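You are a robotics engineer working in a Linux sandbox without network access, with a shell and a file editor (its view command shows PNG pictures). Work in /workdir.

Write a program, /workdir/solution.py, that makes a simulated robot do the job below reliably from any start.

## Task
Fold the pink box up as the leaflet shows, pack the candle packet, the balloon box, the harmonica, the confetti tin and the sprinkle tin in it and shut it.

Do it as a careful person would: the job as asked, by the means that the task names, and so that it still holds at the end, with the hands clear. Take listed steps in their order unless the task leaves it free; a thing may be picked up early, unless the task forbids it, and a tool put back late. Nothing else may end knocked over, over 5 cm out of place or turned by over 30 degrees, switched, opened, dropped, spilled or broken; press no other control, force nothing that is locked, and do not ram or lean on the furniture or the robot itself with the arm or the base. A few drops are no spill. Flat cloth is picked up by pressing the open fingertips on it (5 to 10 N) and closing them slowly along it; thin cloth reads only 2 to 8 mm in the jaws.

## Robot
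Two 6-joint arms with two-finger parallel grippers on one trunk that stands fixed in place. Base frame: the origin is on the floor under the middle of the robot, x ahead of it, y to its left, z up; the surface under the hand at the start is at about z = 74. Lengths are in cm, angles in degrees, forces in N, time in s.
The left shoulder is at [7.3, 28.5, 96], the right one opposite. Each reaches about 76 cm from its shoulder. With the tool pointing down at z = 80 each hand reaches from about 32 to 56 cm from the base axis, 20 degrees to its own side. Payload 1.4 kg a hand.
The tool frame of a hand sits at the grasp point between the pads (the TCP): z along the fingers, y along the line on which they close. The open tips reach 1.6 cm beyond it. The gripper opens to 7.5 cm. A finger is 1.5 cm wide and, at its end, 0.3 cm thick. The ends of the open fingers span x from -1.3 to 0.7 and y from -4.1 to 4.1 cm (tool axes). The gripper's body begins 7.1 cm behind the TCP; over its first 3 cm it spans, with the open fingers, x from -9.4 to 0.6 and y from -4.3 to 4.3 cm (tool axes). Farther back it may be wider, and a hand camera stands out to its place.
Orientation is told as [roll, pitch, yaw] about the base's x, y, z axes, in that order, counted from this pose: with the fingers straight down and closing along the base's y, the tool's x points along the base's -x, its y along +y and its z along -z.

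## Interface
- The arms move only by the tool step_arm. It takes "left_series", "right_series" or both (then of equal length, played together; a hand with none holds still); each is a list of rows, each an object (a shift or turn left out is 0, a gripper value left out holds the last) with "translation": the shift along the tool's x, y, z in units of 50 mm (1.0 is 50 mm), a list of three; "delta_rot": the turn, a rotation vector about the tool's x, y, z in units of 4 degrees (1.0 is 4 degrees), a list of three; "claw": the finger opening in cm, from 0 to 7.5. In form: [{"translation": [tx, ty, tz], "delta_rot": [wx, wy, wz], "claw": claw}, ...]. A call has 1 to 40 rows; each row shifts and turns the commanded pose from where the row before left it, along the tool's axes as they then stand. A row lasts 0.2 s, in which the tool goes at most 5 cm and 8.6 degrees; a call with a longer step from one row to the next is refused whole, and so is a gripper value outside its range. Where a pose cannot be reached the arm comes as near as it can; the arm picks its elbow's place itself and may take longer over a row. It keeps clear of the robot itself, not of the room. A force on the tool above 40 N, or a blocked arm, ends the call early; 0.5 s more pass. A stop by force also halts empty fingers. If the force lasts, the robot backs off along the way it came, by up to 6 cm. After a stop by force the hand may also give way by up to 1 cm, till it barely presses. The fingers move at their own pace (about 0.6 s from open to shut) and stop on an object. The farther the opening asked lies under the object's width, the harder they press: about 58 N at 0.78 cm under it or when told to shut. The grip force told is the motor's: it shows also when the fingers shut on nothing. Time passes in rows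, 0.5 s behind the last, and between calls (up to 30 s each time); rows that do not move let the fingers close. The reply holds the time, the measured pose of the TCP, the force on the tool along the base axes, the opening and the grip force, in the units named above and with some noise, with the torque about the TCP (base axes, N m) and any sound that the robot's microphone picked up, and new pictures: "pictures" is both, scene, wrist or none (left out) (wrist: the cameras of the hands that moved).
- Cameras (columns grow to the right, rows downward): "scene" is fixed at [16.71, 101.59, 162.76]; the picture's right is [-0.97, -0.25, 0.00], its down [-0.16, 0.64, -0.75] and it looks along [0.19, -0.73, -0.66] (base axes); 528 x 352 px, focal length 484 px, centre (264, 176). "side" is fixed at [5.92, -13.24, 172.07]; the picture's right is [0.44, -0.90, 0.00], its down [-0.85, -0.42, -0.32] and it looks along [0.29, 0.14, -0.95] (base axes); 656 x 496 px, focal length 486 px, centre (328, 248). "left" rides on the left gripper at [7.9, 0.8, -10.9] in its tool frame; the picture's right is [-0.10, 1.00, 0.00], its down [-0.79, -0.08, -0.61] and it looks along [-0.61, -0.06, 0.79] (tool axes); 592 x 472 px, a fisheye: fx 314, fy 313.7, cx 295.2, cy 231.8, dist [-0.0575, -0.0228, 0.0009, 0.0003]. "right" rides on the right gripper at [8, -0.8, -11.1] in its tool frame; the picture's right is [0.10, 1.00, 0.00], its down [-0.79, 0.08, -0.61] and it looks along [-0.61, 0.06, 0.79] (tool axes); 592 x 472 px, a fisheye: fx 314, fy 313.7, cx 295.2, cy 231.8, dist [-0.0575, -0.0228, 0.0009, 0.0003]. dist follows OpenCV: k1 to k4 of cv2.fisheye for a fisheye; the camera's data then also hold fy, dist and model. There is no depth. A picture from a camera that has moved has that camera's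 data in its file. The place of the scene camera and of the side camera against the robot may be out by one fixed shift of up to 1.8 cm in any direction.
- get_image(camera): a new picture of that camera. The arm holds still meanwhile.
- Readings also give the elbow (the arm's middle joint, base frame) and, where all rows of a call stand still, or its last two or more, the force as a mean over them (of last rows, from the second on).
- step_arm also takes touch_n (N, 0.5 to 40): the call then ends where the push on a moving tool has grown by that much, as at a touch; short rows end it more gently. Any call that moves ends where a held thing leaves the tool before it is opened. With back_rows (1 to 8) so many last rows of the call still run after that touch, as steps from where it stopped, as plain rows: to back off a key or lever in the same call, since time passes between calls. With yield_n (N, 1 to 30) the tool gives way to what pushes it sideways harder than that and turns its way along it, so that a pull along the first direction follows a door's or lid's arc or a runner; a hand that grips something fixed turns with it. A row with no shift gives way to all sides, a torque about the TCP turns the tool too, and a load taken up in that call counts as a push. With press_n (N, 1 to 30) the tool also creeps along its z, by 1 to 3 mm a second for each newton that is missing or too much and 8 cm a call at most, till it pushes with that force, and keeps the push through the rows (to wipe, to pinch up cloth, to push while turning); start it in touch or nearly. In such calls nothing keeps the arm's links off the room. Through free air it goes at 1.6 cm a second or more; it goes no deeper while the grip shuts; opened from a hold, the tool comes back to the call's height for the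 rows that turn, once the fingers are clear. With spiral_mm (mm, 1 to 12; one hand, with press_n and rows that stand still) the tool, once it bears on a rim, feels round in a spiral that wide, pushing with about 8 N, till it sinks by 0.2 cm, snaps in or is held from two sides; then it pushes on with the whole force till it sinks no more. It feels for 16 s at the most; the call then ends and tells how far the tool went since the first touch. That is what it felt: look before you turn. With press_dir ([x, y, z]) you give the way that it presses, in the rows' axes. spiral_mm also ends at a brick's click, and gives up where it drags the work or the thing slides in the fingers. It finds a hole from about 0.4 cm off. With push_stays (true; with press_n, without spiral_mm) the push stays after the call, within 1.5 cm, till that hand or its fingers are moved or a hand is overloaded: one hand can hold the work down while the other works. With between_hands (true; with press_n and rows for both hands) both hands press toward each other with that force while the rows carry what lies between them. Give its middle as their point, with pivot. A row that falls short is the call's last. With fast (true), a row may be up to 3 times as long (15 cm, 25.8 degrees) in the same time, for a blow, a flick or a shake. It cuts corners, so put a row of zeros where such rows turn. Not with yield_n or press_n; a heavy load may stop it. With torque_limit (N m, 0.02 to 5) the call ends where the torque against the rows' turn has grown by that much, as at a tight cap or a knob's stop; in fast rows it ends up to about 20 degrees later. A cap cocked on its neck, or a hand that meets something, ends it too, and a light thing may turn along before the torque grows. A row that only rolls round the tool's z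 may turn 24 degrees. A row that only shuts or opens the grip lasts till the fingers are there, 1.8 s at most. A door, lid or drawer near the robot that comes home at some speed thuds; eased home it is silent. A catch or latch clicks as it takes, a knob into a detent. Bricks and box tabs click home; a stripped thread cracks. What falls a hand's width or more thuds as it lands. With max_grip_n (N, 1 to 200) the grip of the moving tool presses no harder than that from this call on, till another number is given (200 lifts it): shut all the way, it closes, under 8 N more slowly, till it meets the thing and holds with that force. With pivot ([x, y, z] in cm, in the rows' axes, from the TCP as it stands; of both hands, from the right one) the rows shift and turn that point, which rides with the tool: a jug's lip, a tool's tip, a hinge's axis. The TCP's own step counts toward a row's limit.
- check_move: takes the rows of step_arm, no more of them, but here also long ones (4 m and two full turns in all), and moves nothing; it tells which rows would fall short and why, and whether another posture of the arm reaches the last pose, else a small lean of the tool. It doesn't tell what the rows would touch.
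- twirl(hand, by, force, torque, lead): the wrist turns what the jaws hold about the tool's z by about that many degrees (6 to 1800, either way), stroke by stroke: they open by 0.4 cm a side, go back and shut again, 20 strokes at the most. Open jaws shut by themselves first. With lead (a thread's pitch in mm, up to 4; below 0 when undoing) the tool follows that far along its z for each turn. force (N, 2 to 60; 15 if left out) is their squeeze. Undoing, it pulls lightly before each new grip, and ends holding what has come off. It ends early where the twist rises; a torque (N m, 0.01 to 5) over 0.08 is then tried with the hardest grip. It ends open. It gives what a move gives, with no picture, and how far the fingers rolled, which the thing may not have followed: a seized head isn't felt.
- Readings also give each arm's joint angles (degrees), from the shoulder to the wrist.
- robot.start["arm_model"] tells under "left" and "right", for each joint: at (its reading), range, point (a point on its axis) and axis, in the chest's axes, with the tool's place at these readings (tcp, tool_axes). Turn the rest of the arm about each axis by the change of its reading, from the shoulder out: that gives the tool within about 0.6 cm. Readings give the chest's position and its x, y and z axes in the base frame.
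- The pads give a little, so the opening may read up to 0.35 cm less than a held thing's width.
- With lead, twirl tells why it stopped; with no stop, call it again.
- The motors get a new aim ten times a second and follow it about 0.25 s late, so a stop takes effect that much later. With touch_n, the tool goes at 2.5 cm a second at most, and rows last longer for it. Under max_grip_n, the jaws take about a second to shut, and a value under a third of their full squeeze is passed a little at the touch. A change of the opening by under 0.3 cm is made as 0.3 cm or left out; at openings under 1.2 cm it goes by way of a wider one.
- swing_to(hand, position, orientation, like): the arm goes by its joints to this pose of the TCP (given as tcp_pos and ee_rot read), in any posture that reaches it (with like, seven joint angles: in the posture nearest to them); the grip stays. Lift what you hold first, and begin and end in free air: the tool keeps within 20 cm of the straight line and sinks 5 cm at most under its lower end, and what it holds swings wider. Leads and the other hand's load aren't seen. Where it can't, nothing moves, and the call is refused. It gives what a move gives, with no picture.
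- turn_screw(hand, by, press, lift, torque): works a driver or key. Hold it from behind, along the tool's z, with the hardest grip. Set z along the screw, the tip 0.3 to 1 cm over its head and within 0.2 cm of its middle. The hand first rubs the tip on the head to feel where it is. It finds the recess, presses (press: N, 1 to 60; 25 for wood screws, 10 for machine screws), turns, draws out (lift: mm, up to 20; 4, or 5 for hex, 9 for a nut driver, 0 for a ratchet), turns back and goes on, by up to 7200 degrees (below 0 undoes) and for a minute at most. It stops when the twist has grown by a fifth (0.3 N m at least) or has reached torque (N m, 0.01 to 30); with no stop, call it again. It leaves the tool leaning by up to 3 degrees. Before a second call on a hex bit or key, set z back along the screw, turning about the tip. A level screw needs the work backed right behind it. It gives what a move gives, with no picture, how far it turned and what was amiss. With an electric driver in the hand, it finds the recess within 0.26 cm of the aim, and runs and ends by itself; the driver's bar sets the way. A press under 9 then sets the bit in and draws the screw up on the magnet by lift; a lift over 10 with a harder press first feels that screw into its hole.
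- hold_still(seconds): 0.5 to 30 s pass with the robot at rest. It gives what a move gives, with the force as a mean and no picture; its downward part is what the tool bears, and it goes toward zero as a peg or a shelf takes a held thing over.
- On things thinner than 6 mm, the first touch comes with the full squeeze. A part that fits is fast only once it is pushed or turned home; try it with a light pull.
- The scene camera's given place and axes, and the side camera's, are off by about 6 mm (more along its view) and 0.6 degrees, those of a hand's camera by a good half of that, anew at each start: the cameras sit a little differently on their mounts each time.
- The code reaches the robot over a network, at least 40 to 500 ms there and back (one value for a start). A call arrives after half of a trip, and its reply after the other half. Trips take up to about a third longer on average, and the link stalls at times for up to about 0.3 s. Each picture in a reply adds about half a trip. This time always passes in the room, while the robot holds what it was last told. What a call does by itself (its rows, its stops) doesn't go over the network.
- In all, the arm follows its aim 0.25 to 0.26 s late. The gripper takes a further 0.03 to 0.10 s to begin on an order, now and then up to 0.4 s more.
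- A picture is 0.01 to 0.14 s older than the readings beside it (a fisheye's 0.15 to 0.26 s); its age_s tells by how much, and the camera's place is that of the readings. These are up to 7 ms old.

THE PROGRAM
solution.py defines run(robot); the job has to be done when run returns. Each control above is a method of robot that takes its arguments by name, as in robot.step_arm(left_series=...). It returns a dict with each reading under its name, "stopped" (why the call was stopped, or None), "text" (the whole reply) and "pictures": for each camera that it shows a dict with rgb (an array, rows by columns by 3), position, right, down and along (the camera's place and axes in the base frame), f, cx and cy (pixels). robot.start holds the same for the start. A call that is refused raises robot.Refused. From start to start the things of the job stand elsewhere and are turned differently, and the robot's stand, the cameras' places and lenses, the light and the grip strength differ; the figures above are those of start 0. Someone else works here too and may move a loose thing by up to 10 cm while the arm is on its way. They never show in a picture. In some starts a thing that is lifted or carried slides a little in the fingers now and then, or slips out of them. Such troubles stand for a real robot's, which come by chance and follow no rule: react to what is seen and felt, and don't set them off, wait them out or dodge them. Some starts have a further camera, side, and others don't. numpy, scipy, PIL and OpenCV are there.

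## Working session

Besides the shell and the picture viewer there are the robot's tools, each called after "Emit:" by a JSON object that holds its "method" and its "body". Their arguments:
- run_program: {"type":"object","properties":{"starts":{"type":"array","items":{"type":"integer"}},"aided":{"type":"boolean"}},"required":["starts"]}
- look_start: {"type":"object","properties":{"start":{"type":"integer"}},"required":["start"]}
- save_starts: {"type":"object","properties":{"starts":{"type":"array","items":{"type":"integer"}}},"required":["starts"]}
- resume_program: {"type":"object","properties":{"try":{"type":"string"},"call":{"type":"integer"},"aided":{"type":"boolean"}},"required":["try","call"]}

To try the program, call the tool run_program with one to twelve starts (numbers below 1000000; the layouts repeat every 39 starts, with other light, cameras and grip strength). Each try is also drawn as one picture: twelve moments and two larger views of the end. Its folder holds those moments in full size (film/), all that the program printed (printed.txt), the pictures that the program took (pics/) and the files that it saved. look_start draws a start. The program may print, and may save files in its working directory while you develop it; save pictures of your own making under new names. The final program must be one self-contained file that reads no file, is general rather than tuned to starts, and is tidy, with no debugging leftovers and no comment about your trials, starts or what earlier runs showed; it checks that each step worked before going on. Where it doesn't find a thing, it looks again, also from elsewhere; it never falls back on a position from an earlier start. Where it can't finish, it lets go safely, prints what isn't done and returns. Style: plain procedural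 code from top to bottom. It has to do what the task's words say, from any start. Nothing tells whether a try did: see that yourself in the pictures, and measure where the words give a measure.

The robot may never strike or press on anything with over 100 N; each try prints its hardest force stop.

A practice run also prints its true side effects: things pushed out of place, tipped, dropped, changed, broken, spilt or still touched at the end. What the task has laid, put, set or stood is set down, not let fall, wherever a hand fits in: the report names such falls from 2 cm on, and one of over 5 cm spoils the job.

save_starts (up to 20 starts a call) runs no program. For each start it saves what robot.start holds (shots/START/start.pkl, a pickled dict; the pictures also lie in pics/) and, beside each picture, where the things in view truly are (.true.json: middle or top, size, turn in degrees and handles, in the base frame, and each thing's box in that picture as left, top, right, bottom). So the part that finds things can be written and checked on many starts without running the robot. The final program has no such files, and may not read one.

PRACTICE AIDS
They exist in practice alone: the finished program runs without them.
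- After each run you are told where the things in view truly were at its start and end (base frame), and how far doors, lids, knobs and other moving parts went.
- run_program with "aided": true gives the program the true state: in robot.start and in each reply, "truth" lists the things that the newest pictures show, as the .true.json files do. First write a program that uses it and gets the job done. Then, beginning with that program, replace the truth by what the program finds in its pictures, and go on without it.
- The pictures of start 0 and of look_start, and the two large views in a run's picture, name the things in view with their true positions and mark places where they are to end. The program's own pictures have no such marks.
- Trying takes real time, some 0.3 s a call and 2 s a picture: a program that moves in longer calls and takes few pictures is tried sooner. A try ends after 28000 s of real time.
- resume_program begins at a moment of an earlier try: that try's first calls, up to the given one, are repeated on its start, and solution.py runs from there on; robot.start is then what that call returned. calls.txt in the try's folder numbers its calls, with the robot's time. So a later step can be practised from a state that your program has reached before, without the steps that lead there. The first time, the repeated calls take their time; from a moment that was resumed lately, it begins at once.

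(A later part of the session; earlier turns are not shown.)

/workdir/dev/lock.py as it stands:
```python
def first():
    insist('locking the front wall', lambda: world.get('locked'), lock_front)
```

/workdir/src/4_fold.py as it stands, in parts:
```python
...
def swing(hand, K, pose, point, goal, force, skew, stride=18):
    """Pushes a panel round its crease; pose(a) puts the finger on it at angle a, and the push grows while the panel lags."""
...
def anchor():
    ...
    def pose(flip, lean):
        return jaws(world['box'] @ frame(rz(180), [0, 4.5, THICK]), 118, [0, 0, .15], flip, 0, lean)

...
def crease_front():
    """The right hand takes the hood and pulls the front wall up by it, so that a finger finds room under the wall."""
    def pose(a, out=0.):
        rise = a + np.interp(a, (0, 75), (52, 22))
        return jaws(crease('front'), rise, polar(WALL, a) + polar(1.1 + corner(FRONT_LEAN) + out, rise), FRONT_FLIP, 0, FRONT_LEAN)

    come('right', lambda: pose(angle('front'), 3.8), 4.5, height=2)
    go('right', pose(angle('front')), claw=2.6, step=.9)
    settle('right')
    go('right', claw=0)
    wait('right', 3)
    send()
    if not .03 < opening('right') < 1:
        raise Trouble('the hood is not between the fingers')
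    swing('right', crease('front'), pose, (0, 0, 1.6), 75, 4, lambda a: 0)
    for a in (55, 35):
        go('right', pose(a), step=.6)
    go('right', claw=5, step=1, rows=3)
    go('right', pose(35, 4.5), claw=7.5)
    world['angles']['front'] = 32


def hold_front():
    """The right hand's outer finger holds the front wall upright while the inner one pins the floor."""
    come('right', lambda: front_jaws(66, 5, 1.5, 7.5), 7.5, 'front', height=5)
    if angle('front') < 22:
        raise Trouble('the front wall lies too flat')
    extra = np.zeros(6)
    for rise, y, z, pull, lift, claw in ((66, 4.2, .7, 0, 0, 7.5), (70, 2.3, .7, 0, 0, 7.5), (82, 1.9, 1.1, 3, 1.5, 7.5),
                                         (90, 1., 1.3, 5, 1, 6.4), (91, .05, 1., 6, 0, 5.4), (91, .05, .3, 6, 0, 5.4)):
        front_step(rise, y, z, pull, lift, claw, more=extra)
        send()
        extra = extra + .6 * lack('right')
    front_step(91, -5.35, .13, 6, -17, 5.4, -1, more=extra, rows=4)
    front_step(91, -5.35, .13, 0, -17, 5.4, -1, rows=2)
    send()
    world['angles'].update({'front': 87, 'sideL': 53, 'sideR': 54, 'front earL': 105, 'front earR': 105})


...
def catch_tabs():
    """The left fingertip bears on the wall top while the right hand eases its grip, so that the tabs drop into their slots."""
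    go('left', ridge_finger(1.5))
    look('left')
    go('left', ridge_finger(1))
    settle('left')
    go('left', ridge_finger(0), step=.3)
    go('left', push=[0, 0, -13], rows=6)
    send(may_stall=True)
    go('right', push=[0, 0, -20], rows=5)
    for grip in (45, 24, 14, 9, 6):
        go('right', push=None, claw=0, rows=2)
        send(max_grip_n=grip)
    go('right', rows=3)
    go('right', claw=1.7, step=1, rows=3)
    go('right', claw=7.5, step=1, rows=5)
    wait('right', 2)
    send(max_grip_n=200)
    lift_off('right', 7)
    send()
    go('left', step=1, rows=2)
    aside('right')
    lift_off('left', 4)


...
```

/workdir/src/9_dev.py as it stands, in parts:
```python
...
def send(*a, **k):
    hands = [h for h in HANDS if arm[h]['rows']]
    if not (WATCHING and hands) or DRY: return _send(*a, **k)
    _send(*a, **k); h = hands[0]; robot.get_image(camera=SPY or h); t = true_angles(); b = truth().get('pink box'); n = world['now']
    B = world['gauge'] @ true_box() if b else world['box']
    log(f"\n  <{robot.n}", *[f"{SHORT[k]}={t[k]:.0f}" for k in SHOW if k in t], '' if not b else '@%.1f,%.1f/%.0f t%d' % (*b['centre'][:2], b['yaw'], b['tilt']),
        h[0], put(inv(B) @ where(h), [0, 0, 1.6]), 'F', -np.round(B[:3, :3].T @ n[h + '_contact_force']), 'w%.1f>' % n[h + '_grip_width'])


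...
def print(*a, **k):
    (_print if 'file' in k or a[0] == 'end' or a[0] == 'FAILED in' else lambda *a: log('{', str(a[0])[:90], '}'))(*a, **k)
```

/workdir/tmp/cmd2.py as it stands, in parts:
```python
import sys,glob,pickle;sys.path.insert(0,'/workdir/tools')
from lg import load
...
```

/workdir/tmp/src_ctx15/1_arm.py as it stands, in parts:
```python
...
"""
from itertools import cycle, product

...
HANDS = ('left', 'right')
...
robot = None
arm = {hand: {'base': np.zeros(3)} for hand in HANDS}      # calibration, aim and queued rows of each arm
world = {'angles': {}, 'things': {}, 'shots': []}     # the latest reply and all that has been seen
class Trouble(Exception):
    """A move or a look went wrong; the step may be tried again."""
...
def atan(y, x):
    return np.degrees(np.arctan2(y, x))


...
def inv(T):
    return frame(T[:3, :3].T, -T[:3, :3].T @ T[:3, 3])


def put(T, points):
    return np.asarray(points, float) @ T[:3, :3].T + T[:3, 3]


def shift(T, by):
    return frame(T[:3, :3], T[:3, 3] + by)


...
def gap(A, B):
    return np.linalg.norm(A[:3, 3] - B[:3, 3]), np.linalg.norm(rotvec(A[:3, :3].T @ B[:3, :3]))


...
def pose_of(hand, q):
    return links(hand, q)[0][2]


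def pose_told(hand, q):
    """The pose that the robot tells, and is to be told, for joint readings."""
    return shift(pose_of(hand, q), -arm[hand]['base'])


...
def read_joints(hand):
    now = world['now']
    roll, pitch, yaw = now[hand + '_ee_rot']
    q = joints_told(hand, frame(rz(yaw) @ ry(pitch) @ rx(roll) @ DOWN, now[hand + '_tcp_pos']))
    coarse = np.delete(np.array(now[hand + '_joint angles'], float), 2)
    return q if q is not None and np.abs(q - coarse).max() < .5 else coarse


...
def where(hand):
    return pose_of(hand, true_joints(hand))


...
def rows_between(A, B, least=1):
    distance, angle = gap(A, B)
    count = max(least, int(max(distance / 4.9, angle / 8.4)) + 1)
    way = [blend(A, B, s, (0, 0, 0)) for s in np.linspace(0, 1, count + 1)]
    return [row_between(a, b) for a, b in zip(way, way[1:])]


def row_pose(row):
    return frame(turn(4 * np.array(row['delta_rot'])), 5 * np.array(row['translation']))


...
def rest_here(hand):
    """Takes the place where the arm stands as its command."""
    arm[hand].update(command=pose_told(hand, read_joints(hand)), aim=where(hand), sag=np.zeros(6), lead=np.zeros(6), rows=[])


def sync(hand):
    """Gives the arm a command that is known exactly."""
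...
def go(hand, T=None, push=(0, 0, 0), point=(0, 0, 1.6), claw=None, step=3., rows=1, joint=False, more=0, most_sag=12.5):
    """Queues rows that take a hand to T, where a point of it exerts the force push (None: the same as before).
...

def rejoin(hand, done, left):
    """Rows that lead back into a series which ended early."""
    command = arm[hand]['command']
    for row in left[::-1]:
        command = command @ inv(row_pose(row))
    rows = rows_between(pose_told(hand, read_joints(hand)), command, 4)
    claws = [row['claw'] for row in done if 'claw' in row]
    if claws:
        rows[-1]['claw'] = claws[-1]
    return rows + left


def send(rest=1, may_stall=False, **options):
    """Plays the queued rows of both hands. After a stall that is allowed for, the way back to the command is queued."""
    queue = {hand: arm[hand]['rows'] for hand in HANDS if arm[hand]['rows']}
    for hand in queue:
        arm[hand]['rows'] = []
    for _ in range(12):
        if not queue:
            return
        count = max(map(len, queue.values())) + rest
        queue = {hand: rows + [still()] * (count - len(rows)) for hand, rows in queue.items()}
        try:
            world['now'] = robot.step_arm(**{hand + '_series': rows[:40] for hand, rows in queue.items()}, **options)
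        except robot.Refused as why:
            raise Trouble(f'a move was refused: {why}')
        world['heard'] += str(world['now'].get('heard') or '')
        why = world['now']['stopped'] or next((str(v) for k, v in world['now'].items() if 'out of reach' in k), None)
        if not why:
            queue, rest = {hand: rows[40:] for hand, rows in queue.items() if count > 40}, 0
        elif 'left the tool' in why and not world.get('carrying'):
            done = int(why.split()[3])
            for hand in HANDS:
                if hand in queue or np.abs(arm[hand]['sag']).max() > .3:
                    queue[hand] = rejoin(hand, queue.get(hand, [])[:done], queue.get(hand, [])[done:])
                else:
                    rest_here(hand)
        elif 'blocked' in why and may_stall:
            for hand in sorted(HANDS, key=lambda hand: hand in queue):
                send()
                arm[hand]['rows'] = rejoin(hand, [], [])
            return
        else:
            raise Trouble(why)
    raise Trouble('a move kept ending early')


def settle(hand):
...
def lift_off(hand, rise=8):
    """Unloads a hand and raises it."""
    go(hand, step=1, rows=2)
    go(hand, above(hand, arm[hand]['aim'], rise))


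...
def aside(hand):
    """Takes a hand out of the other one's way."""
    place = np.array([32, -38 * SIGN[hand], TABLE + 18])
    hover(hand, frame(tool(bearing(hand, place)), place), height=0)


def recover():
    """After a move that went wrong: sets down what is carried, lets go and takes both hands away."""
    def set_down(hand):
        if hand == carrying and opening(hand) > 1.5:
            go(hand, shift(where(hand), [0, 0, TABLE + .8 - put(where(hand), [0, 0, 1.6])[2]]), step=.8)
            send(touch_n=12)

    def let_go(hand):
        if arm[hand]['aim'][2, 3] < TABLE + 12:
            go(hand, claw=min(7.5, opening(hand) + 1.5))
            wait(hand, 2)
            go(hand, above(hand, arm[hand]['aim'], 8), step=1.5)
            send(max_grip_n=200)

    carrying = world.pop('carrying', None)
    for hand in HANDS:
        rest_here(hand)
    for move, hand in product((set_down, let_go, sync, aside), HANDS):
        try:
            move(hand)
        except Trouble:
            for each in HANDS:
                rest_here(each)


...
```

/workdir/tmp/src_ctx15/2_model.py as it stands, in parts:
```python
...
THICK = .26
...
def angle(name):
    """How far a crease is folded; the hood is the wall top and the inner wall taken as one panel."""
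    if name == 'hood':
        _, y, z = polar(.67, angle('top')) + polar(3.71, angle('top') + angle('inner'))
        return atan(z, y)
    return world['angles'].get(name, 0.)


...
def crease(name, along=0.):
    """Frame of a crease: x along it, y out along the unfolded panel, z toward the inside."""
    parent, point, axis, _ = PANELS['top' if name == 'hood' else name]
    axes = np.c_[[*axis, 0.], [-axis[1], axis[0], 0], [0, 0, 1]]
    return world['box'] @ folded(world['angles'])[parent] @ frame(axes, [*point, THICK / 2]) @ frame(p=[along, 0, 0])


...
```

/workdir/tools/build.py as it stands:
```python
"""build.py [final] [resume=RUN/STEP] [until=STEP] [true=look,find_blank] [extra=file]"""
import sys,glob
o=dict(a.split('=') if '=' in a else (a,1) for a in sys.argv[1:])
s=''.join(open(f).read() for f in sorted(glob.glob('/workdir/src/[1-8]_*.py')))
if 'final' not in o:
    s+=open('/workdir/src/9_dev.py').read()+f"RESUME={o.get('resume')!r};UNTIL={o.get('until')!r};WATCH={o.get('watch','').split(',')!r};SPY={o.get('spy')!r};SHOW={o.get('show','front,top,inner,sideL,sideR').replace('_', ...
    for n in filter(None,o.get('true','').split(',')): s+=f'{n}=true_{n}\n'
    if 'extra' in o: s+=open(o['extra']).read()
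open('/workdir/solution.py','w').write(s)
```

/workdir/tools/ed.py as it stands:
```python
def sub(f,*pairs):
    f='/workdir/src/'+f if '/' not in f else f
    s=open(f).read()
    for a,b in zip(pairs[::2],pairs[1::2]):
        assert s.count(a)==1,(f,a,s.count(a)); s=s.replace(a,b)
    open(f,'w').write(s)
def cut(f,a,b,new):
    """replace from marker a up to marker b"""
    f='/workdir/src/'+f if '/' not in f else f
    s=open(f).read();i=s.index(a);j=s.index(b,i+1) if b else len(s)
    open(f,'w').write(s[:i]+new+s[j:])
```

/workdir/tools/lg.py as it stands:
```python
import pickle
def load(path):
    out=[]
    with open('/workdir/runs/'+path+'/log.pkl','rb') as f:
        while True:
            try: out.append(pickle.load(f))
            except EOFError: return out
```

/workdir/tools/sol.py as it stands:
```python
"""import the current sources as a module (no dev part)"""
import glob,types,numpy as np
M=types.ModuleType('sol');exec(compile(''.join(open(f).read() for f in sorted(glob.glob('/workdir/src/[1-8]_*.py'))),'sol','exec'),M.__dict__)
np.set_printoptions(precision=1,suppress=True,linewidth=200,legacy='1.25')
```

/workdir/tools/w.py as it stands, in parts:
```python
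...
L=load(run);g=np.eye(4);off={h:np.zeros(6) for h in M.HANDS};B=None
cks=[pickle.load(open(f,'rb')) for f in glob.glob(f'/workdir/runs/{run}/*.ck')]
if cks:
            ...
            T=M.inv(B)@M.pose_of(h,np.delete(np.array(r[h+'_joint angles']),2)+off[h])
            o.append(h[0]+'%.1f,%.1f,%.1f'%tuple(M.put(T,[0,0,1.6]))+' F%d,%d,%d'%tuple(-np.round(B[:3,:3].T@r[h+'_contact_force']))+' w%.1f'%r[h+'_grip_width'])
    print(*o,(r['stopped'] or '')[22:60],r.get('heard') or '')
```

```bash
cd /workdir && python - <<'E'
import sys;sys.path.insert(0,'tools')
from ed import *
sub('src/4_fold.py','''    swing('right', crease('front'), pose, (0, 0, 1.6), 75, 4, lambda a: 0)
    for a in (55, 35):''','''    peak = swing('right', crease('front'), pose, (0, 0, 1.6), 75, 4, lambda a: 0)
    for a in (55, 35):''','''    world['angles']['front'] = 32
''','''    world['angles'].update(front=.5 * (peak - 15), top=45)
    if peak < 60:
        raise Trouble('the front wall has not come up')
''','''7.5), 7.5, 'front', height=5)
    if angle('front') < 22:
        raise Trouble('the front wall lies too flat')
''','''7.5), 7.5, height=5)
''','[0, 4.5, THICK]), 118','[0, 3, THICK]), 118','''    lift_off('right', 7)
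    send()
    go('left', step=1, rows=2)
    aside('right')
    lift_off('left', 4)
''','''    lift_off('right', 5.2)
    go('right', shift(arm['right']['aim'], world['box'][:3, :3] @ [0, -9, .5]))
    send()
    lift_off('left', 4)
    send()
    aside('right')
''',"    world['angles'].update({'front': 87, 'sideL': 53,","    world['angles'].update({'front': 87, 'top': 49, 'sideL': 53,")
cut('src/1_arm.py','def rejoin(hand, done, left):','def send(','''def command_before(hand, rows):
    """The command as it stands while the last rows are not yet played."""
    command = arm[hand]['command']
    for row in rows[::-1]:
        command = command @ inv(row_pose(row))
    return command


def rejoin(hand, done, left):
    """Rows that lead back into a series which ended early."""
    rows = rows_between(pose_told(hand, read_joints(hand)), command_before(hand, left), 4)
    claws = [row['claw'] for row in done if 'claw' in row]
    if claws:
        rows[-1]['claw'] = claws[-1]
    return rows + left


''')
sub('src/1_arm.py','''        except robot.Refused as why:
            raise Trouble(f'a move was refused: {why}')
''','''        except robot.Refused as why:
            for hand in queue:
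                arm[hand]['rows'] = queue[hand]
            raise Trouble(f'a move was refused: {why}')
''','''        else:
            raise Trouble(why)
    raise Trouble('a move kept ending early')
''','''        else:
            break
    for hand in HANDS:
        if world['now']['stopped']:
            rest_here(hand)
        elif hand in queue:
            sync(hand)
    raise Trouble(why)
''','''    carrying = world.pop('carrying', None)
    for hand in HANDS:
        rest_here(hand)
    for move, hand in product((set_down, let_go, sync, aside), HANDS):
        try:
            move(hand)
        except Trouble:
            for each in HANDS:
                rest_here(each)
''','''    carrying = world.pop('carrying', None)
    for move, hand in product((slacken, set_down, let_go, sync, aside), HANDS):
        drop_rows()
        with suppress(Trouble):
            move(hand)
    drop_rows()
''','''    def set_down(hand):''','''    def drop_rows():
        for hand in HANDS:
            if arm[hand]['rows']:
                arm[hand].update(command=command_before(hand, arm[hand]['rows']), aim=where(hand), rows=[])

    def slacken(hand):
        command = arm[hand]['command']
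        rest_here(hand)
        if gap(command, arm[hand]['command'])[0] > 1.5:
            arm[hand]['rows'] = rows_between(command, arm[hand]['command'], 4)
            send()
        else:
            arm[hand]['command'] = command

    def set_down(hand):''','from itertools import','from contextlib import suppress\nfrom itertools import')
E
sed -n '/^def send/,/^def settle/p' src/1_arm.py; cat src/5_items.py
```

```text
def send(rest=1, may_stall=False, **options):
    """Plays the queued rows of both hands. After a stall that is allowed for, the way back to the command is queued."""
    queue = {hand: arm[hand]['rows'] for hand in HANDS if arm[hand]['rows']}
    for hand in queue:
        arm[hand]['rows'] = []
    for _ in range(12):
        if not queue:
            return
        count = max(map(len, queue.values())) + rest
        queue = {hand: rows + [still()] * (count - len(rows)) for hand, rows in queue.items()}
        try:
            world['now'] = robot.step_arm(**{hand + '_series': rows[:40] for hand, rows in queue.items()}, **options)
        except robot.Refused as why:
            for hand in queue:
                arm[hand]['rows'] = queue[hand]
            raise Trouble(f'a move was refused: {why}')
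        world['heard'] += str(world['now'].get('heard') or '')
        why = world['now']['stopped'] or next((str(v) for k, v in world['now'].items() if 'out of reach' in k), None)
        if not why:
            queue, rest = {hand: rows[40:] for hand, rows in queue.items() if count > 40}, 0
        elif 'left the tool' in why and not world.get('carrying'):
            done = int(why.split()[3])
            for hand in HANDS:
                if hand in queue or np.abs(arm[hand]['sag']).max() > .3:
                    queue[hand] = rejoin(hand, queue.get(hand, [])[:done], queue.get(hand, [])[done:])
                else:
                    rest_here(hand)
        elif 'blocked' in why and may_stall:
            for hand in sorted(HANDS, key=lambda hand: hand in queue):
                send()
                arm[hand]['rows'] = rejoin(hand, [], [])
            return
        else:
            break
    for hand in HANDS:
        if world['now']['stopped']:
            rest_here(hand)
        elif hand in queue:
            sync(hand)
    raise Trouble(why)


def settle(hand):


# ---------------------------------------------------------------- the things to pack

# Length, width and height of each thing, and its place on the box's floor.
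THINGS = {'candle packet': ((7., 4., 1.7), (3.6, -1.75)), 'balloon box': ((5., 4.5, 1.8), (-5.6, 1.9)),
          'harmonica': ((7., 2.5, 1.7), (-4.7, -2.55)), 'confetti tin': ((4.4, 4.4, 1.7), (4.7, 3.)),
          'sprinkle tin': ((4., 4., 1.8), (-.3, 3.5))}
SCANS = [('right', 46, -16, 22), ('right', 30, -24, 0), ('right', 50, 0, 32), ('left', 47, 22, 25), ('left', 30, 18, 0),
         ('left', 50, 5, 35), ('right', 32, -4, 0), ('right', 56, -28, 35), ('right', 42, -34, 10)]
LOW, HIGH = 2.6, 4.95       # carrying heights over the other things and over the walls


def footprint(name):
    half = np.array(THINGS[name][0][:2]) / 2
    return half * AROUND / (1 if 'tin' in name else np.abs(AROUND).max(1, keepdims=True))


def distance_to(name, T, points):
    """How far points of the table lie outside a thing's footprint."""
    local = np.abs((points - T[:2, 3]) @ T[:2, :2])
    half = np.array(THINGS[name][0][:2]) / 2
    return np.linalg.norm(local, axis=-1) - half[0] if 'tin' in name else (local - half).max(-1)


def fit_thing(name, blob, viewer):
    """Lays a thing's silhouette round a blob of points at the height of its top; returns its pose and the misfit."""
    level, reach = TABLE + 1.75, (blob @ AROUND.T).max(0)
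    floor = TABLE + THICK * on_floor(blob.mean(0))
    heights = [THINGS[name][0][2]] + [0.] * (name != 'harmonica')
    body = np.concatenate([at_height(footprint(name), z) for z in heights])

    def errors(x):
        rays = put(frame(rz(x[2]), [x[0], x[1], floor]), body) - viewer
        shadow = viewer[:2] + rays[:, :2] * (level - viewer[2]) / rays[:, 2:]
        return np.r_[(shadow @ AROUND.T).max(0) + x[3] - reach, 2 * x[3]]

    side = cv2.minAreaRect(blob.astype(np.float32))[2]
    best = min((least_squares(errors, [*blob.mean(0), yaw, 0], loss='soft_l1', f_scale=.1, x_scale=[1, 1, 20, 1])
                for yaw in (side, side + 90)), key=lambda fit: fit.cost)
    yaw = 0 if 'tin' in name else (best.x[2] + 90) % 180 - 90
    return frame(rz(yaw), [*best.x[:2], floor]), np.sqrt(np.mean(best.fun ** 2)) + abs(best.x[3]) / 3


def find_things(picture, camera):
    """The things that show whole in a picture, each told by its colour and its size."""
    step, found = .125, {}
    red, blue, light = np.moveaxis(from_above(picture, camera, picture['hues'], TABLE + 1.75, step), -1, 0)
    hue, strong = atan(blue, red), np.hypot(red, blue) > .24
    white = (np.abs(red - .04) < .16) & (np.abs(blue + .04) < .15) & (light > .7)
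    masks = {'candle packet': (blue - red > .44) & (blue > .015), 'balloon box': strong & (hue > -68) & (hue < -25),
             'confetti tin': strong & (hue < -118) & (blue < -.17), 'sprinkle tin': strong & (hue > -108) & (hue < -72),
             'harmonica': white}
    for name, mask in masks.items():
        mask = cv2.medianBlur((mask & (light > .12)).astype(np.uint8), 3)
        joined = mask if name == 'harmonica' else cv2.dilate(mask, np.ones((5, 5), np.uint8))
        _, labels, stats, _ = cv2.connectedComponentsWithStats(joined)
        area, fits = np.prod(THINGS[name][0][:2]) / step ** 2, []
        for k in np.nonzero((stats[:, 4] > .5 * area) & (stats[:, 4] < 3 * area))[0]:
            blob = np.argwhere((labels == k) & ((mask > 0) | white)) * step + MAP_CORNER
            if mask[labels == k].sum() > .25 * area:
                fits.append(fit_thing(name, blob, camera[:3, 3]))
        fits = [(T, error) for T, error in fits if error < .4 and plausible(name, T, picture, camera, found)]
        if fits:
            found[name] = min(fits, key=lambda fit: fit[1])[0]
    return found


def plausible(name, T, picture, camera, found):
    """Whether a find is in clear and steep view, lies on the table or in the box, and is not the label of another thing."""
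    x, y, z = camera[:3, 3] - T[:3, 3]
    top, around = (project(picture, camera, put(T, at_height(footprint(name) + more * AROUND, z))) for more, z in ((0, 1.7), (1.5, 0)))
    ground = sample(picture['teal'], around, 0) + (sample(picture['evidence'], around, 0) > 0)
    others = {**world['things'], **found} if name == 'harmonica' else {}
    return (atan(z, np.hypot(x, y)) > 28 and ground.mean() > .25 and sample(picture['clear'], top, 0).mean() > .8
            and all(distance_to(thing, U, T[:2, 3]) > 0 for thing, U in others.items() if thing != name))


def on_floor(place):
    x, y, _ = put(inv(world['box']), [*place[:2], TABLE])
    return abs(x) < 9 and abs(y) < 6.3


def note_things(picture, hand):
    """Notes the things that a picture shows and returns their names."""
    found = find_things(picture, eye(hand))
    world['things'].update(found)
    return set(found)


def scan_table(wanted, least=1):
    """Pictures the table from one place after another till the wanted things are found; notes where the table is."""
    wanted, last = set(wanted), None
    for count, (hand, *view) in enumerate(SCANS, 1):
        if last and last != hand:
            aside(last)
        picture, last = overview(hand, *view), hand
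        wanted -= note_things(picture, hand)
        world['table'] = np.maximum(world.get('table', 0), from_above(picture, eye(hand), picture['teal'], TABLE, 1.))
        if count >= least and not wanted:
            break
    aside(last)
    if wanted:
        raise Unfinished('finding the ' + ' and the '.join(wanted))


def table_room():
    """For each square centimetre of the map, how far it is from the table's edge and from all that stands on the table."""
    free = (world['table'] > .5).astype(np.uint8)
    for points in [card_points()] + [put(T, at_height(footprint(name), 0)) for name, T in world['things'].items()]:
        hull = cv2.convexHull(np.round(points[:, :2] - MAP_CORNER).astype(np.int32)[:, ::-1])
        cv2.fillPoly(free, [hull], 1)
    free = cv2.morphologyEx(np.pad(free, 4), cv2.MORPH_CLOSE, np.ones((5, 5), np.uint8))
    return cv2.distanceTransform(free, cv2.DIST_L2, 5)[4:-4, 4:-4]


def table_edges():
    """Where the table begins, and where the leaflet stands on it, all along the stretch on which the box is folded."""
    top = cv2.morphologyEx((world['table'] > .5).astype(np.uint8), cv2.MORPH_OPEN, np.ones((3, 3), np.uint8))
    cv2.fillPoly(top, [cv2.convexHull(max(cv2.findContours(top, cv2.RETR_EXTERNAL, cv2.CHAIN_APPROX_NONE)[0], key=len))], 1)
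    stretch = np.arange(8, 38) - int(MAP_CORNER[1])
    return (MAP_CORNER[0] + top[:, stretch].argmax(0).max() - .5,
            min(next(x for x in range(44, 90) if room_at(x, y) == 0) for y in range(0, 44, 2)) - .5)


def room_at(x, y):
    return float(map_coordinates(world['room'], [[x - MAP_CORNER[0]], [y - MAP_CORNER[1]]], order=1)[0])


def holds(name, skews):
    """Ways to hold a thing, the plainest first: the tool's pose in the thing's frame and the width between the fingers."""
    length, width, _ = THINGS[name][0]
    axes = range(0, 360, 15) if 'tin' in name else (0, 180) if length > 6 else (0, 90, 180, 270)
    ways = [(axis, skew, lean, back) for axis in axes for skew in ((0,) if 'tin' in name else skews)
            for lean in (20, 28, 10, 0, 35, 42, 47, 50, -15, -30, -38) for back in (0, .6 if 'tin' in name else 1.3)]
    for axis, skew, lean, back in sorted(ways, key=lambda way: abs(way[1]) + abs(way[2] - 20) + 25 * way[3]):
        hold = at(tool(axis + skew, lean), [-back * cos(axis), -back * sin(axis), .25 + corner(lean)], tip(1))
        yield hold, (length if axis % 180 else width) / cos(skew) + 1.5 * sin(abs(skew))


def obstacles(name):
    """Points of the raised card and of the other things."""
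    card = card_points()
    return np.concatenate([card[card[:, 2] > TABLE + 1]] + [put(T, at_height(footprint(thing), z))
                          for thing, T in world['things'].items() if thing != name for z in (.9, 1.8)])


def free_at(hand, pose, claw, points, least):
    """Whether a hand reaches a pose with so much ease, and meets none of the points there."""
    for T in (pose, shift(pose, [0, 0, HIGH])):
        if ease(hand, T) < least or trunk_room(hand, joints_of(hand, T)) < 1.3:
            return False
    x, y, z = put(inv(pose), points).T
    up, out = 1.6 - z, np.abs(y) - claw / 2
    fingers = np.max([-up, up - 8.7, -out, out - .3 - .42 * up, x - .7, -1.3 - up - x], 0)
    body = np.linalg.norm(balls(hand, joints_of(hand, pose))[7:-2, None] - points, axis=2) - RADII[7:-2, None]
    return min(fingers.min(), body.min()) > 0


def plan_move(name, T, targets, hand='right', skews=(0,), least=6, points=None):
    """A hold that serves where a thing lies and at one of the targets, given as places and headings of the hand; or None."""
    points = obstacles(name) if points is None else points
    for hold, width in holds(name, skews):
        start = T @ hold
        if free_at(hand, start, min(7.5, width + (.9 if on_floor(T[:3, 3]) else 2)), points, least):
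            for place, heading in targets:
                end = frame(rz(heading - yaw_of(hold @ frame(DOWN))), place) @ hold
                if free_at(hand, end, width + .3, points[:1] + 99 if on_floor(place) else points, least) and ease(hand, blend(start, end, .5)) > 0:
                    return hand, hold, width, end
    return None


def slot(name):
    """Where a thing belongs in the box, with the headings of the hand that leave the fingers room there."""
    place = put(world['box'], [*THINGS[name][1], THICK])
    return [(place, yaw_of(world['box']) + heading) for heading in ((75, 85, 65) if name == 'confetti tin' else (0,))]


def plan_staging(name):
    """A move that takes a thing to a free spot on the right, from where it can be packed."""
    spots = [np.array([x, y, TABLE]) for x in np.arange(26, 54, 2.) for y in np.arange(-38, -13, 2.) if room_at(x, y) > 5.5
             and all(np.hypot(x - T[0, 3], y - T[1, 3]) > 9 for thing, T in world['things'].items() if thing != name)]
    spots.sort(key=lambda place: abs(np.linalg.norm((place - shoulder('right'))[:2]) - 38) / 2 + np.linalg.norm(place - world['things'][name][:3, 3]) / 4)
    for hand, least in (('right', 6), ('left', 6), ('right', 0), ('left', 0)):
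        targets = [(place, bearing(hand, place) + more) for more in (0, 25, -25) for place in spots[::2]]
        plan = plan_move(name, world['things'][name], targets, hand, (0, 12, -12, 22, -22, 32, -32), least)
        if plan:
            return plan
    return None


def move_thing(name, planner):
    """Picks a thing up and sets it down as the planner says."""
    plan = planner()
    for attempt in range(4):
        if plan is None:
            raise Trouble(f'there is no way to take the {name}')
        hand, hold, width, end = plan
        start = world['things'][name] @ hold
        if attempt and gap(arm[hand]['aim'], shift(start, [0, 0, 5.5]))[0] < 2.5:
            break
        hover(hand, start, 7.5, 5.5)
        if name not in note_things(take(hand), hand):
            scan_table([name])
        plan = planner()
    else:
        raise Trouble(f'the {name} is not where it was seen')
    inside = on_floor(start[:3, 3])
    go(hand, shift(start, [0, 0, HIGH if inside else 2.2]), claw=min(7.5, width + (1 if inside else 2.4)))
    settle(hand)
    go(hand, start, step=.8)
    go(hand, claw=0)
    wait(hand, 5)
    send(max_grip_n=12)
    if not THINGS[name][0][1] - .6 < opening(hand) < width + .5:
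        raise Trouble(f'the {name} is not between the fingers')
    world['carrying'] = hand
    go(hand, shift(start, [0, 0, HIGH if inside else LOW]), step=1.5)
    if on_floor(end[:3, 3]) and not inside:
        x, y, _ = put(inv(world['box']), end[:3, 3])
        go(hand, shift(end, world['box'][:3, :3] @ [0, -12.5 - y, LOW]), step=2.5)
        go(hand, shift(end, world['box'][:3, :3] @ [0, -11 - y, HIGH]), step=1.5)
    go(hand, shift(end, [0, 0, HIGH if inside or on_floor(end[:3, 3]) else LOW]), step=2.5)
    settle(hand)
    go(hand, end, step=.7)
    send(rest=2)
    del world['carrying']
    world['things'][name] = end @ inv(hold)
    go(hand, claw=opening(hand) + (.8 if on_floor(end[:3, 3]) else 2))
    wait(hand, 2)
    go(hand, shift(end, [0, 0, 2.2]), step=.8)
    go(hand, shift(end, [0, 0, 6.5]))
    go(hand, claw=7.5)
    wait(hand, 2)
    send(max_grip_n=200)
    note_things(take(hand), hand)
    if hand == 'left':
        aside(hand)


def clear_way():
    """Moves the things that lie where the box is to be folded."""
    def in_way():
        names = [name for name, T in world['things'].items() if T[1, 3] > -10.5]
        return sorted(names, key=lambda name: -np.linalg.norm(world['things'][name][:3, 3] - shoulder('right')))

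    def action():
        name = next((name for name in in_way() if plan_staging(name)), in_way()[0])
        move_thing(name, lambda: plan_staging(name))

    insist('clearing the table', lambda: not in_way(), action, tries=9)
    aside('right')


def pack(name):
    def planner():
        return plan_move(name, world['things'][name], slot(name), least=3) or plan_staging(name)

    insist(f'packing the {name}', lambda: np.linalg.norm(world['things'][name][:3, 3] - slot(name)[0][0]) < 1.5,
           lambda: move_thing(name, planner), tries=5)
```

```bash
cd /workdir && cat > tools/th.py <<'E'
"""th.py RUN FROM TO thing: true place of a thing and the right fingertips per call"""
import sys,glob,pickle;sys.path.insert(0,'/workdir/tools')
from lg import load
from sol import *
run,a,b,name=sys.argv[1],int(sys.argv[2]),int(sys.argv[3]),sys.argv[4];h=(sys.argv[5:] or ['right'])[0]
ck=min((pickle.load(open(f,'rb')) for f in glob.glob(f'/workdir/runs/{run}/*.ck')),key=lambda c:abs(c[2]-a))
M.arm.update(ck[0])
for e in load(run):
    if e[0]!='call' or not a<=e[1]<=b:continue
    r=e[4];t=[x for x in r.get('truth') or [] if x['name'].startswith(name)]
    o=[e[1],e[2][:4]]+['%.1f,%.1f,%.1f/%.0f t%.0f'%(*x['centre'],x['yaw'],x['tilt']) for x in t]
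    if h+'_joint angles' in r and e[2]!='get_image':
        T=M.pose_of(h,np.delete(np.array(r[h+'_joint angles']),2)+M.arm[h]['offset'])
        o+=['tips %.1f,%.1f,%.1f'%tuple(M.put(T,[0,0,1.6])),'y%.0f'%M.atan(T[1,1],T[0,1]),'w%.1f'%r[h+'_grip_width'],'F%d,%d,%d'%tuple(r[h+'_contact_force'])]
    print(*o,(r.get('stopped') or '')[22:60],r.get('heard') or '')
E
python tools/th.py 123_start49 55 66 harm; ls runs/123_start52/*move_thing* | xargs -n1 basename | sort -n | tr '\n' ' '; python tools/th.py 123_start52 421 446 cand;  python tools/build.py resume=123_start49/256_anchor extra=dev/lock.py until=first
```

```text
55 get_ 48.6,1.2,74.8/98 t0  
56 step 48.6,1.2,74.8/98 t0 tips 48.0,1.0,81.6 y-175 w7.5 F-2,-1,0  
57 get_ 48.6,1.2,74.8/98 t0  
58 step 53.7,8.5,74.8/97 t0 tips 48.6,0.4,76.8 y-173 w4.9 F-1,0,0  
59 step 53.7,8.5,74.8/97 t0 tips 48.6,0.6,76.4 y-173 w4.9 F-1,0,0  
60 step 53.7,8.5,74.8/97 t0 tips 48.5,0.8,76.5 y-172 w4.9 F-2,-1,0  
61 step 53.7,8.5,74.8/97 t0 tips 48.4,1.0,76.8 y-173 w4.9 F0,0,0  
62 step 53.7,8.5,74.8/97 t0 tips 48.2,0.9,74.5 y-173 w0.0 F0,0,1  
63 step 53.7,8.5,74.8/97 t0 tips 48.0,0.5,81.4 y-173 w1.5 F1,0,0  
64 swin 53.7,8.5,74.8/97 t0 tips 48.1,0.6,81.4 y-173 w1.5 F0,0,0  
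65 swin 53.7,8.5,74.8/97 t0 tips 48.0,0.6,81.3 y-173 w1.5 F1,0,0  
66 step 53.7,8.5,74.8/97 t0 tips 48.0,0.5,81.3 y-173 w1.5 F0,0,0  
43_move_thing.ck 55_move_thing.ck 67_move_thing.ck 79_move_thing.ck 422_move_thing.ck 431_move_thing.ck 447_move_thing.ck 461_move_thing.ck 473_move_thing.ck 482_move_thing.ck 421 step 32.5,-13.8,74.8/-58 t0 tips 40.6,0.8,91.0 y131 w7.5 F-2,-1,-1  
422 get_ 32.5,-13.8,74.8/-58 t0  
423 step 32.5,-13.8,74.8/-58 t0 tips 31.9,-13.9,81.4 y123 w7.5 F0,1,0  
424 get_ 32.5,-13.8,74.8/-58 t0  
425 step 27.3,-17.7,74.8/-59 t0 tips 31.9,-14.3,76.7 y121 w6.4 F0,-1,0  
426 step 27.3,-17.7,74.8/-59 t0 tips 31.9,-14.5,74.3 y120 w0.0 F0,0,0  
427 step 27.3,-17.7,74.8/-59 t0 tips 31.6,-14.6,82.1 y121 w1.5 F0,0,-1  
428 swin 27.3,-17.7,74.8/-59 t0 tips 31.7,-14.6,82.1 y121 w1.5 F0,0,0  
429 swin 27.3,-17.7,74.8/-59 t0 tips 31.6,-14.6,82.0 y121 w1.5 F0,0,0  
430 step 27.3,-17.7,74.8/-59 t0 tips 31.6,-14.6,82.0 y121 w1.5 F0,0,0  
431 step 27.3,-17.7,74.8/-59 t0 tips 31.8,-38.0,90.3 y73 w1.5 F-1,0,-1  
432 step 27.3,-17.7,74.8/-59 t0 tips 31.7,-14.0,81.4 y122 w7.5 F0,0,0  
433 get_ 27.3,-17.7,74.8/-59 t0  
434 step 27.3,-17.7,74.8/-59 t0 tips 46.0,-16.1,92.9 y109 w7.5 F-2,-1,-1  
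435 get_ 27.3,-17.7,74.8/-59 t0  
436 step 27.3,-17.7,74.8/-59 t0 tips 29.9,-24.1,92.8 y103 w7.5 F0,0,0  
437 get_ 27.3,-17.7,74.8/-59 t0  
438 step 27.3,-17.7,74.8/-59 t0 tips 32.0,-38.2,90.3 y72 w7.5 F-1,0,0  
439 step 27.3,-17.7,74.8/-59 t0 tips 25.6,-18.7,81.5 y121 w7.5 F0,0,0  
440 get_ 27.3,-17.7,74.8/-59 t0  
441 step 27.3,-17.7,74.8/-59 t0 tips 25.4,-18.6,76.5 y121 w6.4 F0,0,0  
442 step 27.3,-17.5,74.9/-60 t0 tips 25.2,-18.6,74.1 y121 w3.9 F0,0,1  
443 step 44.6,1.6,80.1/-80 t0 tips 42.4,1.3,79.2 y101 w3.9 F-2,-2,0  
444 step 44.7,1.7,80.2/-80 t0 tips 42.6,1.4,79.4 y101 w3.9 F-2,-1,0  
445 step 44.6,1.7,75.3/-80 t0 tips 42.4,1.4,74.4 y101 w3.9 F-1,0,0  
446 step 44.6,1.7,75.1/-80 t0 tips 42.4,1.3,79.9 y100 w7.5 F0,0,0  
```

Emit:
{"method": "resume_program", "body": {"try": "123_start49", "call": 256, "aided": true}}

```text
start 49: the program ran to its end; ended at 851 s after 110 calls; force stops 0; side effects: none; picture: runs/125_start49/film.png
truly, at the start (base frame, cm): pink box middle [41.7, 27.8, 74.1], turned -35.0 degrees; candle packet middle [32.7, -8.4, 74.8], turned -154.0 degrees; pink box inside top [41.8, 27.9, 74.3], turned -35.0 degrees; balloon box middle [57.7, 7.6, 74.9], turned -94.0 degrees; harmonica middle [48.6, 1.2, 74.8], turned 98.0 degrees; confetti tin middle [54.7, -9.2, 74.8], turned 98.0 degrees; sprinkle tin middle [29.2, 3.2, 74.9], turned -69.0 degrees; pink box front wall middle [36.7, 20.7, 74.1], turned to -0.0 degrees (shut 90.0, open 0.0); pink box left front ear middle [27.2, 27.3, 74.1], turned to 0.0 degrees (shut 90.0, open 0.0); pink box wall top middle [35.4, 18.8, 74.1], turned to -0.0 degrees (shut 90.0, open 0.0); pink box inner wall middle [34.1, 17.0, 74.1], turned to 0.0 degrees (shut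 90.0, open 0.0); pink box left side middle [32.2, 34.5, 74.1], turned to 0.0 degrees (shut 90.0, open 0.0); pink box right front ear middle [46.1, 13.9, 74.1], turned to 0.0 degrees (shut 90.0, open 0.0); pink box left back ear middle [37.2, 41.4, 74.1], turned to 0.0 degrees (shut 90.0, open 0.0); pink box back wall middle [46.7, 34.8, 74.1], turned to -0.0 degrees (shut 90.0, open 0.0); pink box right side middle [51.2, 21.0, 74.1], turned to 0.0 degrees (shut 90.0, open 0.0)
truly, at the end (base frame, cm): pink box middle [41.0, 18.2, 74.2], turned 0.0 degrees; candle packet middle [44.3, -32.0, 74.8], turned -92.0 degrees; pink box inside top [41.0, 18.3, 74.3], turned 0.0 degrees; balloon box middle [42.3, -13.8, 74.9], turned -64.0 degrees; harmonica middle [45.0, -24.0, 74.8], turned 7.0 degrees; confetti tin middle [52.6, -13.8, 74.8], turned 119.0 degrees; sprinkle tin middle [32.3, -18.0, 74.9], turned -102.0 degrees; pink box left lid wing middle [30.4, 35.1, 74.2], turned to 0.0 degrees (shut 90.0, open 0.0); pink box left back ear middle [30.2, 26.7, 75.7], turned to 0.0 degrees (shut 90.0, open 0.0); pink box lid middle [41.0, 34.9, 74.2], turned to -0.1 degrees (shut 90.0, open 0.0); pink box lid flap middle [41.0, 42.5, 74.2], turned to 0.0 degrees (shut 90.0, open 0.0); pink box back wall middle [41.0, 26.8, 74.2], turned to 0.1 degrees (shut 90.0, open 0.0); pink box left side middle [30.2, 18.1, 75.7], turned to 54.0 degrees (shut 90.0, open 0.0); pink box right lid wing middle [51.6, 35.2, 74.2], turned to 0.1 degrees (shut 90.0, open 0.0); pink box right back ear middle [51.9, 26.7, 75.7], turned to 0.2 degrees (shut 90.0, open 0.0); pink box left front ear middle [32.0, 10.8, 77.0], turned to 64.5 degrees (shut 90.0, open 0.0)
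truly, parts that move: pink box front wall turns from 90 (shut) to 0 (open) degrees: -0 at the start, -0 to 92.2 on the way, 51.3 at the end; pink box left front ear turns from 90 (shut) to 0 (open) degrees: 0 at the start, 0 to 107.9 on the way, 64.5 at the end; pink box wall top turns from 90 (shut) to 0 (open) degrees: -0 at the start, -0 to 64.5 on the way, 48.8 at the end; pink box inner wall turns from 90 (shut) to 0 (open) degrees: 0 at the start, -4.4 to 1.9 on the way, 0.3 at the end; pink box left side turns from 90 (shut) to 0 (open) degrees: 0 at the start, 0 to 57.8 on the way, 54 at the end; pink box right front ear turns from 90 (shut) to 0 (open) degrees: 0 at the start, 0 to 107.7 on the way, 64.7 at the end; pink box left back ear turns from 90 (shut) to 0 (open) degrees: 0 at the start, 0 to 0 on the way, 0 at the end; pink box back wall turns from 90 (shut) to 0 (open) degrees: -0 at the start, -0.1 to 0.1 on the way, 0.1 at the end
FAILED in first 350 locking the front wall
```

```bash
cd /workdir && cat runs/125_start49/trace.txt | cut -c1-1500; echo; python tools/w.py 125_start49 257 300 fr,top,in right,left | cut -c1-130
```

```text
FIRST 256: anchor [258 fr=0 @41,14/2] crease_front swing(right) >75 hold_front stand_near_side { locking the front wall: row 5 (row 5: the arm would meet the other arm; short by 1.7 cm an } recover [290 top=36(55) in=56(1) sL=67(54) feL=75(65) feR=75(65) @41,17/-1] anchor [292 fr=27(48) top=37(55) in=57(1) sL=67(54) feL=75(65)] hold_front [295 fr=30(48) top=33(55) in=52(1) sL=67(54) feL=75(65) @42,18/-1 e1.7] { locking the front wall: row 2 (row 2: the arm would meet the other arm; short by 0.5 cm an } recover [309 fr=26(49) top=30(49) in=57(0) feL=73(62) @41,18/-1] anchor [311 fr=31(49) top=31(49) in=58(0) feL=73(62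) @41,18/-0] hold_front [314 fr=34(49) top=30(49) in=57(0) feL=73(62) e1.2 q142/77] { locking the front wall: row 1 (row 1: the arm would meet the other arm; short by 1.1 cm an } recover [330 fr=28(51) top=27(44) in=59(0) feL=73(62)] anchor [332 fr=32(51) top=27(44) in=59(0) feL=73(62) @41,18/-1] hold_front [337 fr=38(51) top=23(44) in=52(0) @43,19/-0 e1.8 q197/137 again] { locking the front wall: row 1 (row 1: the arm would meet the other arm; short by 0.5 cm an } recover 
FAILED locking the front wall ['first', 'insist'] recover 

257 fr=0 @41.1,14.2/2 l-0.4,2.8,7.4 F-1,0,-1 w0.0  
259 fr=0 top=55 @41.1,14.2/2 l-1.0,3.4,-0.1 F0,1,-21 w0.0  
260 fr=0 top=55 in=1 @41.1,14.2/2 r-0.4,-13.7,7.7 F0,-1,-1 w4.5  
262 fr=0 top=55 in=1 @41.1,14.2/2 r-0.0,-11.3,1.3 F0,1,0 w2.6  
263 fr=0 top=54 in=-1 @41.1,14.2/2 r0.0,-11.4,1.1 F1,1,-1 w0.2  
264 fr=5 top=52 in=-0 @41.1,14.2/2 r0.1,-11.3,1.8 F0,1,3 w0.2  
265 fr=16 top=52 in=-1 @41.1,14.2/2 r0.2,-10.8,2.8 F-2,1,5 w0.2  
266 fr=34 top=43 in=-2 @41.1,14.2/2 r0.2,-10.0,3.9 F-1,4,4 w0.2  
267 fr=49 top=40 in=-3 @41.1,14.3/2 r0.1,-9.1,4.7 F0,6,3 w0.2  
268 fr=62 top=37 in=-4 @41.1,14.3/2 r0.1,-8.0,5.2 F1,8,1 w0.2  
269 fr=69 top=34 in=-4 @41.1,14.3/2 r0.1,-7.4,5.4 F1,8,1 w0.2  
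270 fr=32 top=45 in=-1 @41.1,14.3/2 r-0.1,-8.2,8.4 F1,1,0 w7.5  
272 fr=32 top=45 in=-1 @41.1,14.3/2 r-0.2,-7.5,2.5 F0,-1,0 w7.5  
273 fr=32 top=45 in=-1 @41.1,14.3/2 r-0.2,-6.1,2.2 F1,4,-1 w7.5  
274 fr=52 top=45 in=-1 @41.1,14.3/2 r-0.2,-5.0,2.5 F1,5,-1 w7.5  
275 fr=81 top=45 in=-1 @41.1,14.3/2 r-0.0,-3.9,2.7 F2,7,-2 w6.5  
276 fr=90 top=43 in=-1 @41.1,14.3/2 r0.0,-3.6,2.1 F2,8,-4 w5.5  
277 fr=90 top=43 in=-1 @41.1,14.3/2 r0.2,-3.7,1.1 F0,6,-6 w5.5  
278 fr=88 top=50 in=1 @41.1,14.3/2 r-0.4,-4.3,0.0 F-2,-2,-14 w5.5  
279 fr=88 top=50 in=1 @41.1,14.3/2 l-0.4,3.1,1.1 F1,0,2 w0.0  
280 fr=88 top=50 in=1 @41.1,14.3/2  
281 fr=67 top=64 in=2 @41.1,15.9/0 r0.2,-5.7,0.6 F1,1,-2 w5.4  
282 fr=67 top=64 in=2 @41.1,16.0/0 l-0.5,1.5,6.9 F-1,0,1 w1.5  
283 fr=48 top=55 in=1 @41.0,16.6/-1 r0.2,-6.8,7.8 F0,0,1 w6.9  
284 fr=48 top=55 in=1 @41.0,16.6/-1  
285 fr=48 top=55 in=1 @41.0,16.6/-1  
286 fr=48 top=55 in=1 @41.0,16.6/-1 l-0.6,0.9,14.5 F0,1,1 w1.5  
287 fr=48 top=55 in=1 @41.0,16.6/-1 r-8.0,-54.8,16.3 F-2,1,0 w6.9  
288 fr=48 top=55 in=1 @41.0,16.6/-1 l0.5,-4.4,17.9 F2,-2,2 w7.5  
289 fr=48 top=55 in=1 @41.0,16.6/-1 l0.6,-4.4,17.9 F1,-1,0 w7.5  
291 fr=48 top=55 in=1 @41.0,16.6/-1 l0.3,3.2,8.4 F-2,1,1 w0.0  
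293 fr=48 top=55 in=1 @41.0,16.6/-1 l-1.0,3.4,-0.1 F-2,0,-19 w0.0  
294 fr=48 top=55 in=1 @41.0,16.6/-1 r-0.1,-8.1,8.6 F-1,1,0 w7.5  
296 fr=48 top=55 in=1 @41.0,16.6/-1 r1.0,-6.1,2.7 F0,0,0 w7.5  
297 fr=49 top=54 in=1 @41.0,16.6/-1 r0.9,-4.9,2.0 F1,1,-1 w7.5  
298 fr=79 top=47 in=1 @41.0,16.6/-1 r0.9,-3.3,2.3 F1,5,0 w7.5  
299 fr=88 top=44 in=0 @41.0,16.6/0 r0.9,-3.4,1.9 F2,8,0 w6.5  
300 fr=88 top=44 in=0 @41.0,16.6/0 l-0.6,3.4,0.2 F-2,0,-10 w0.0  
```

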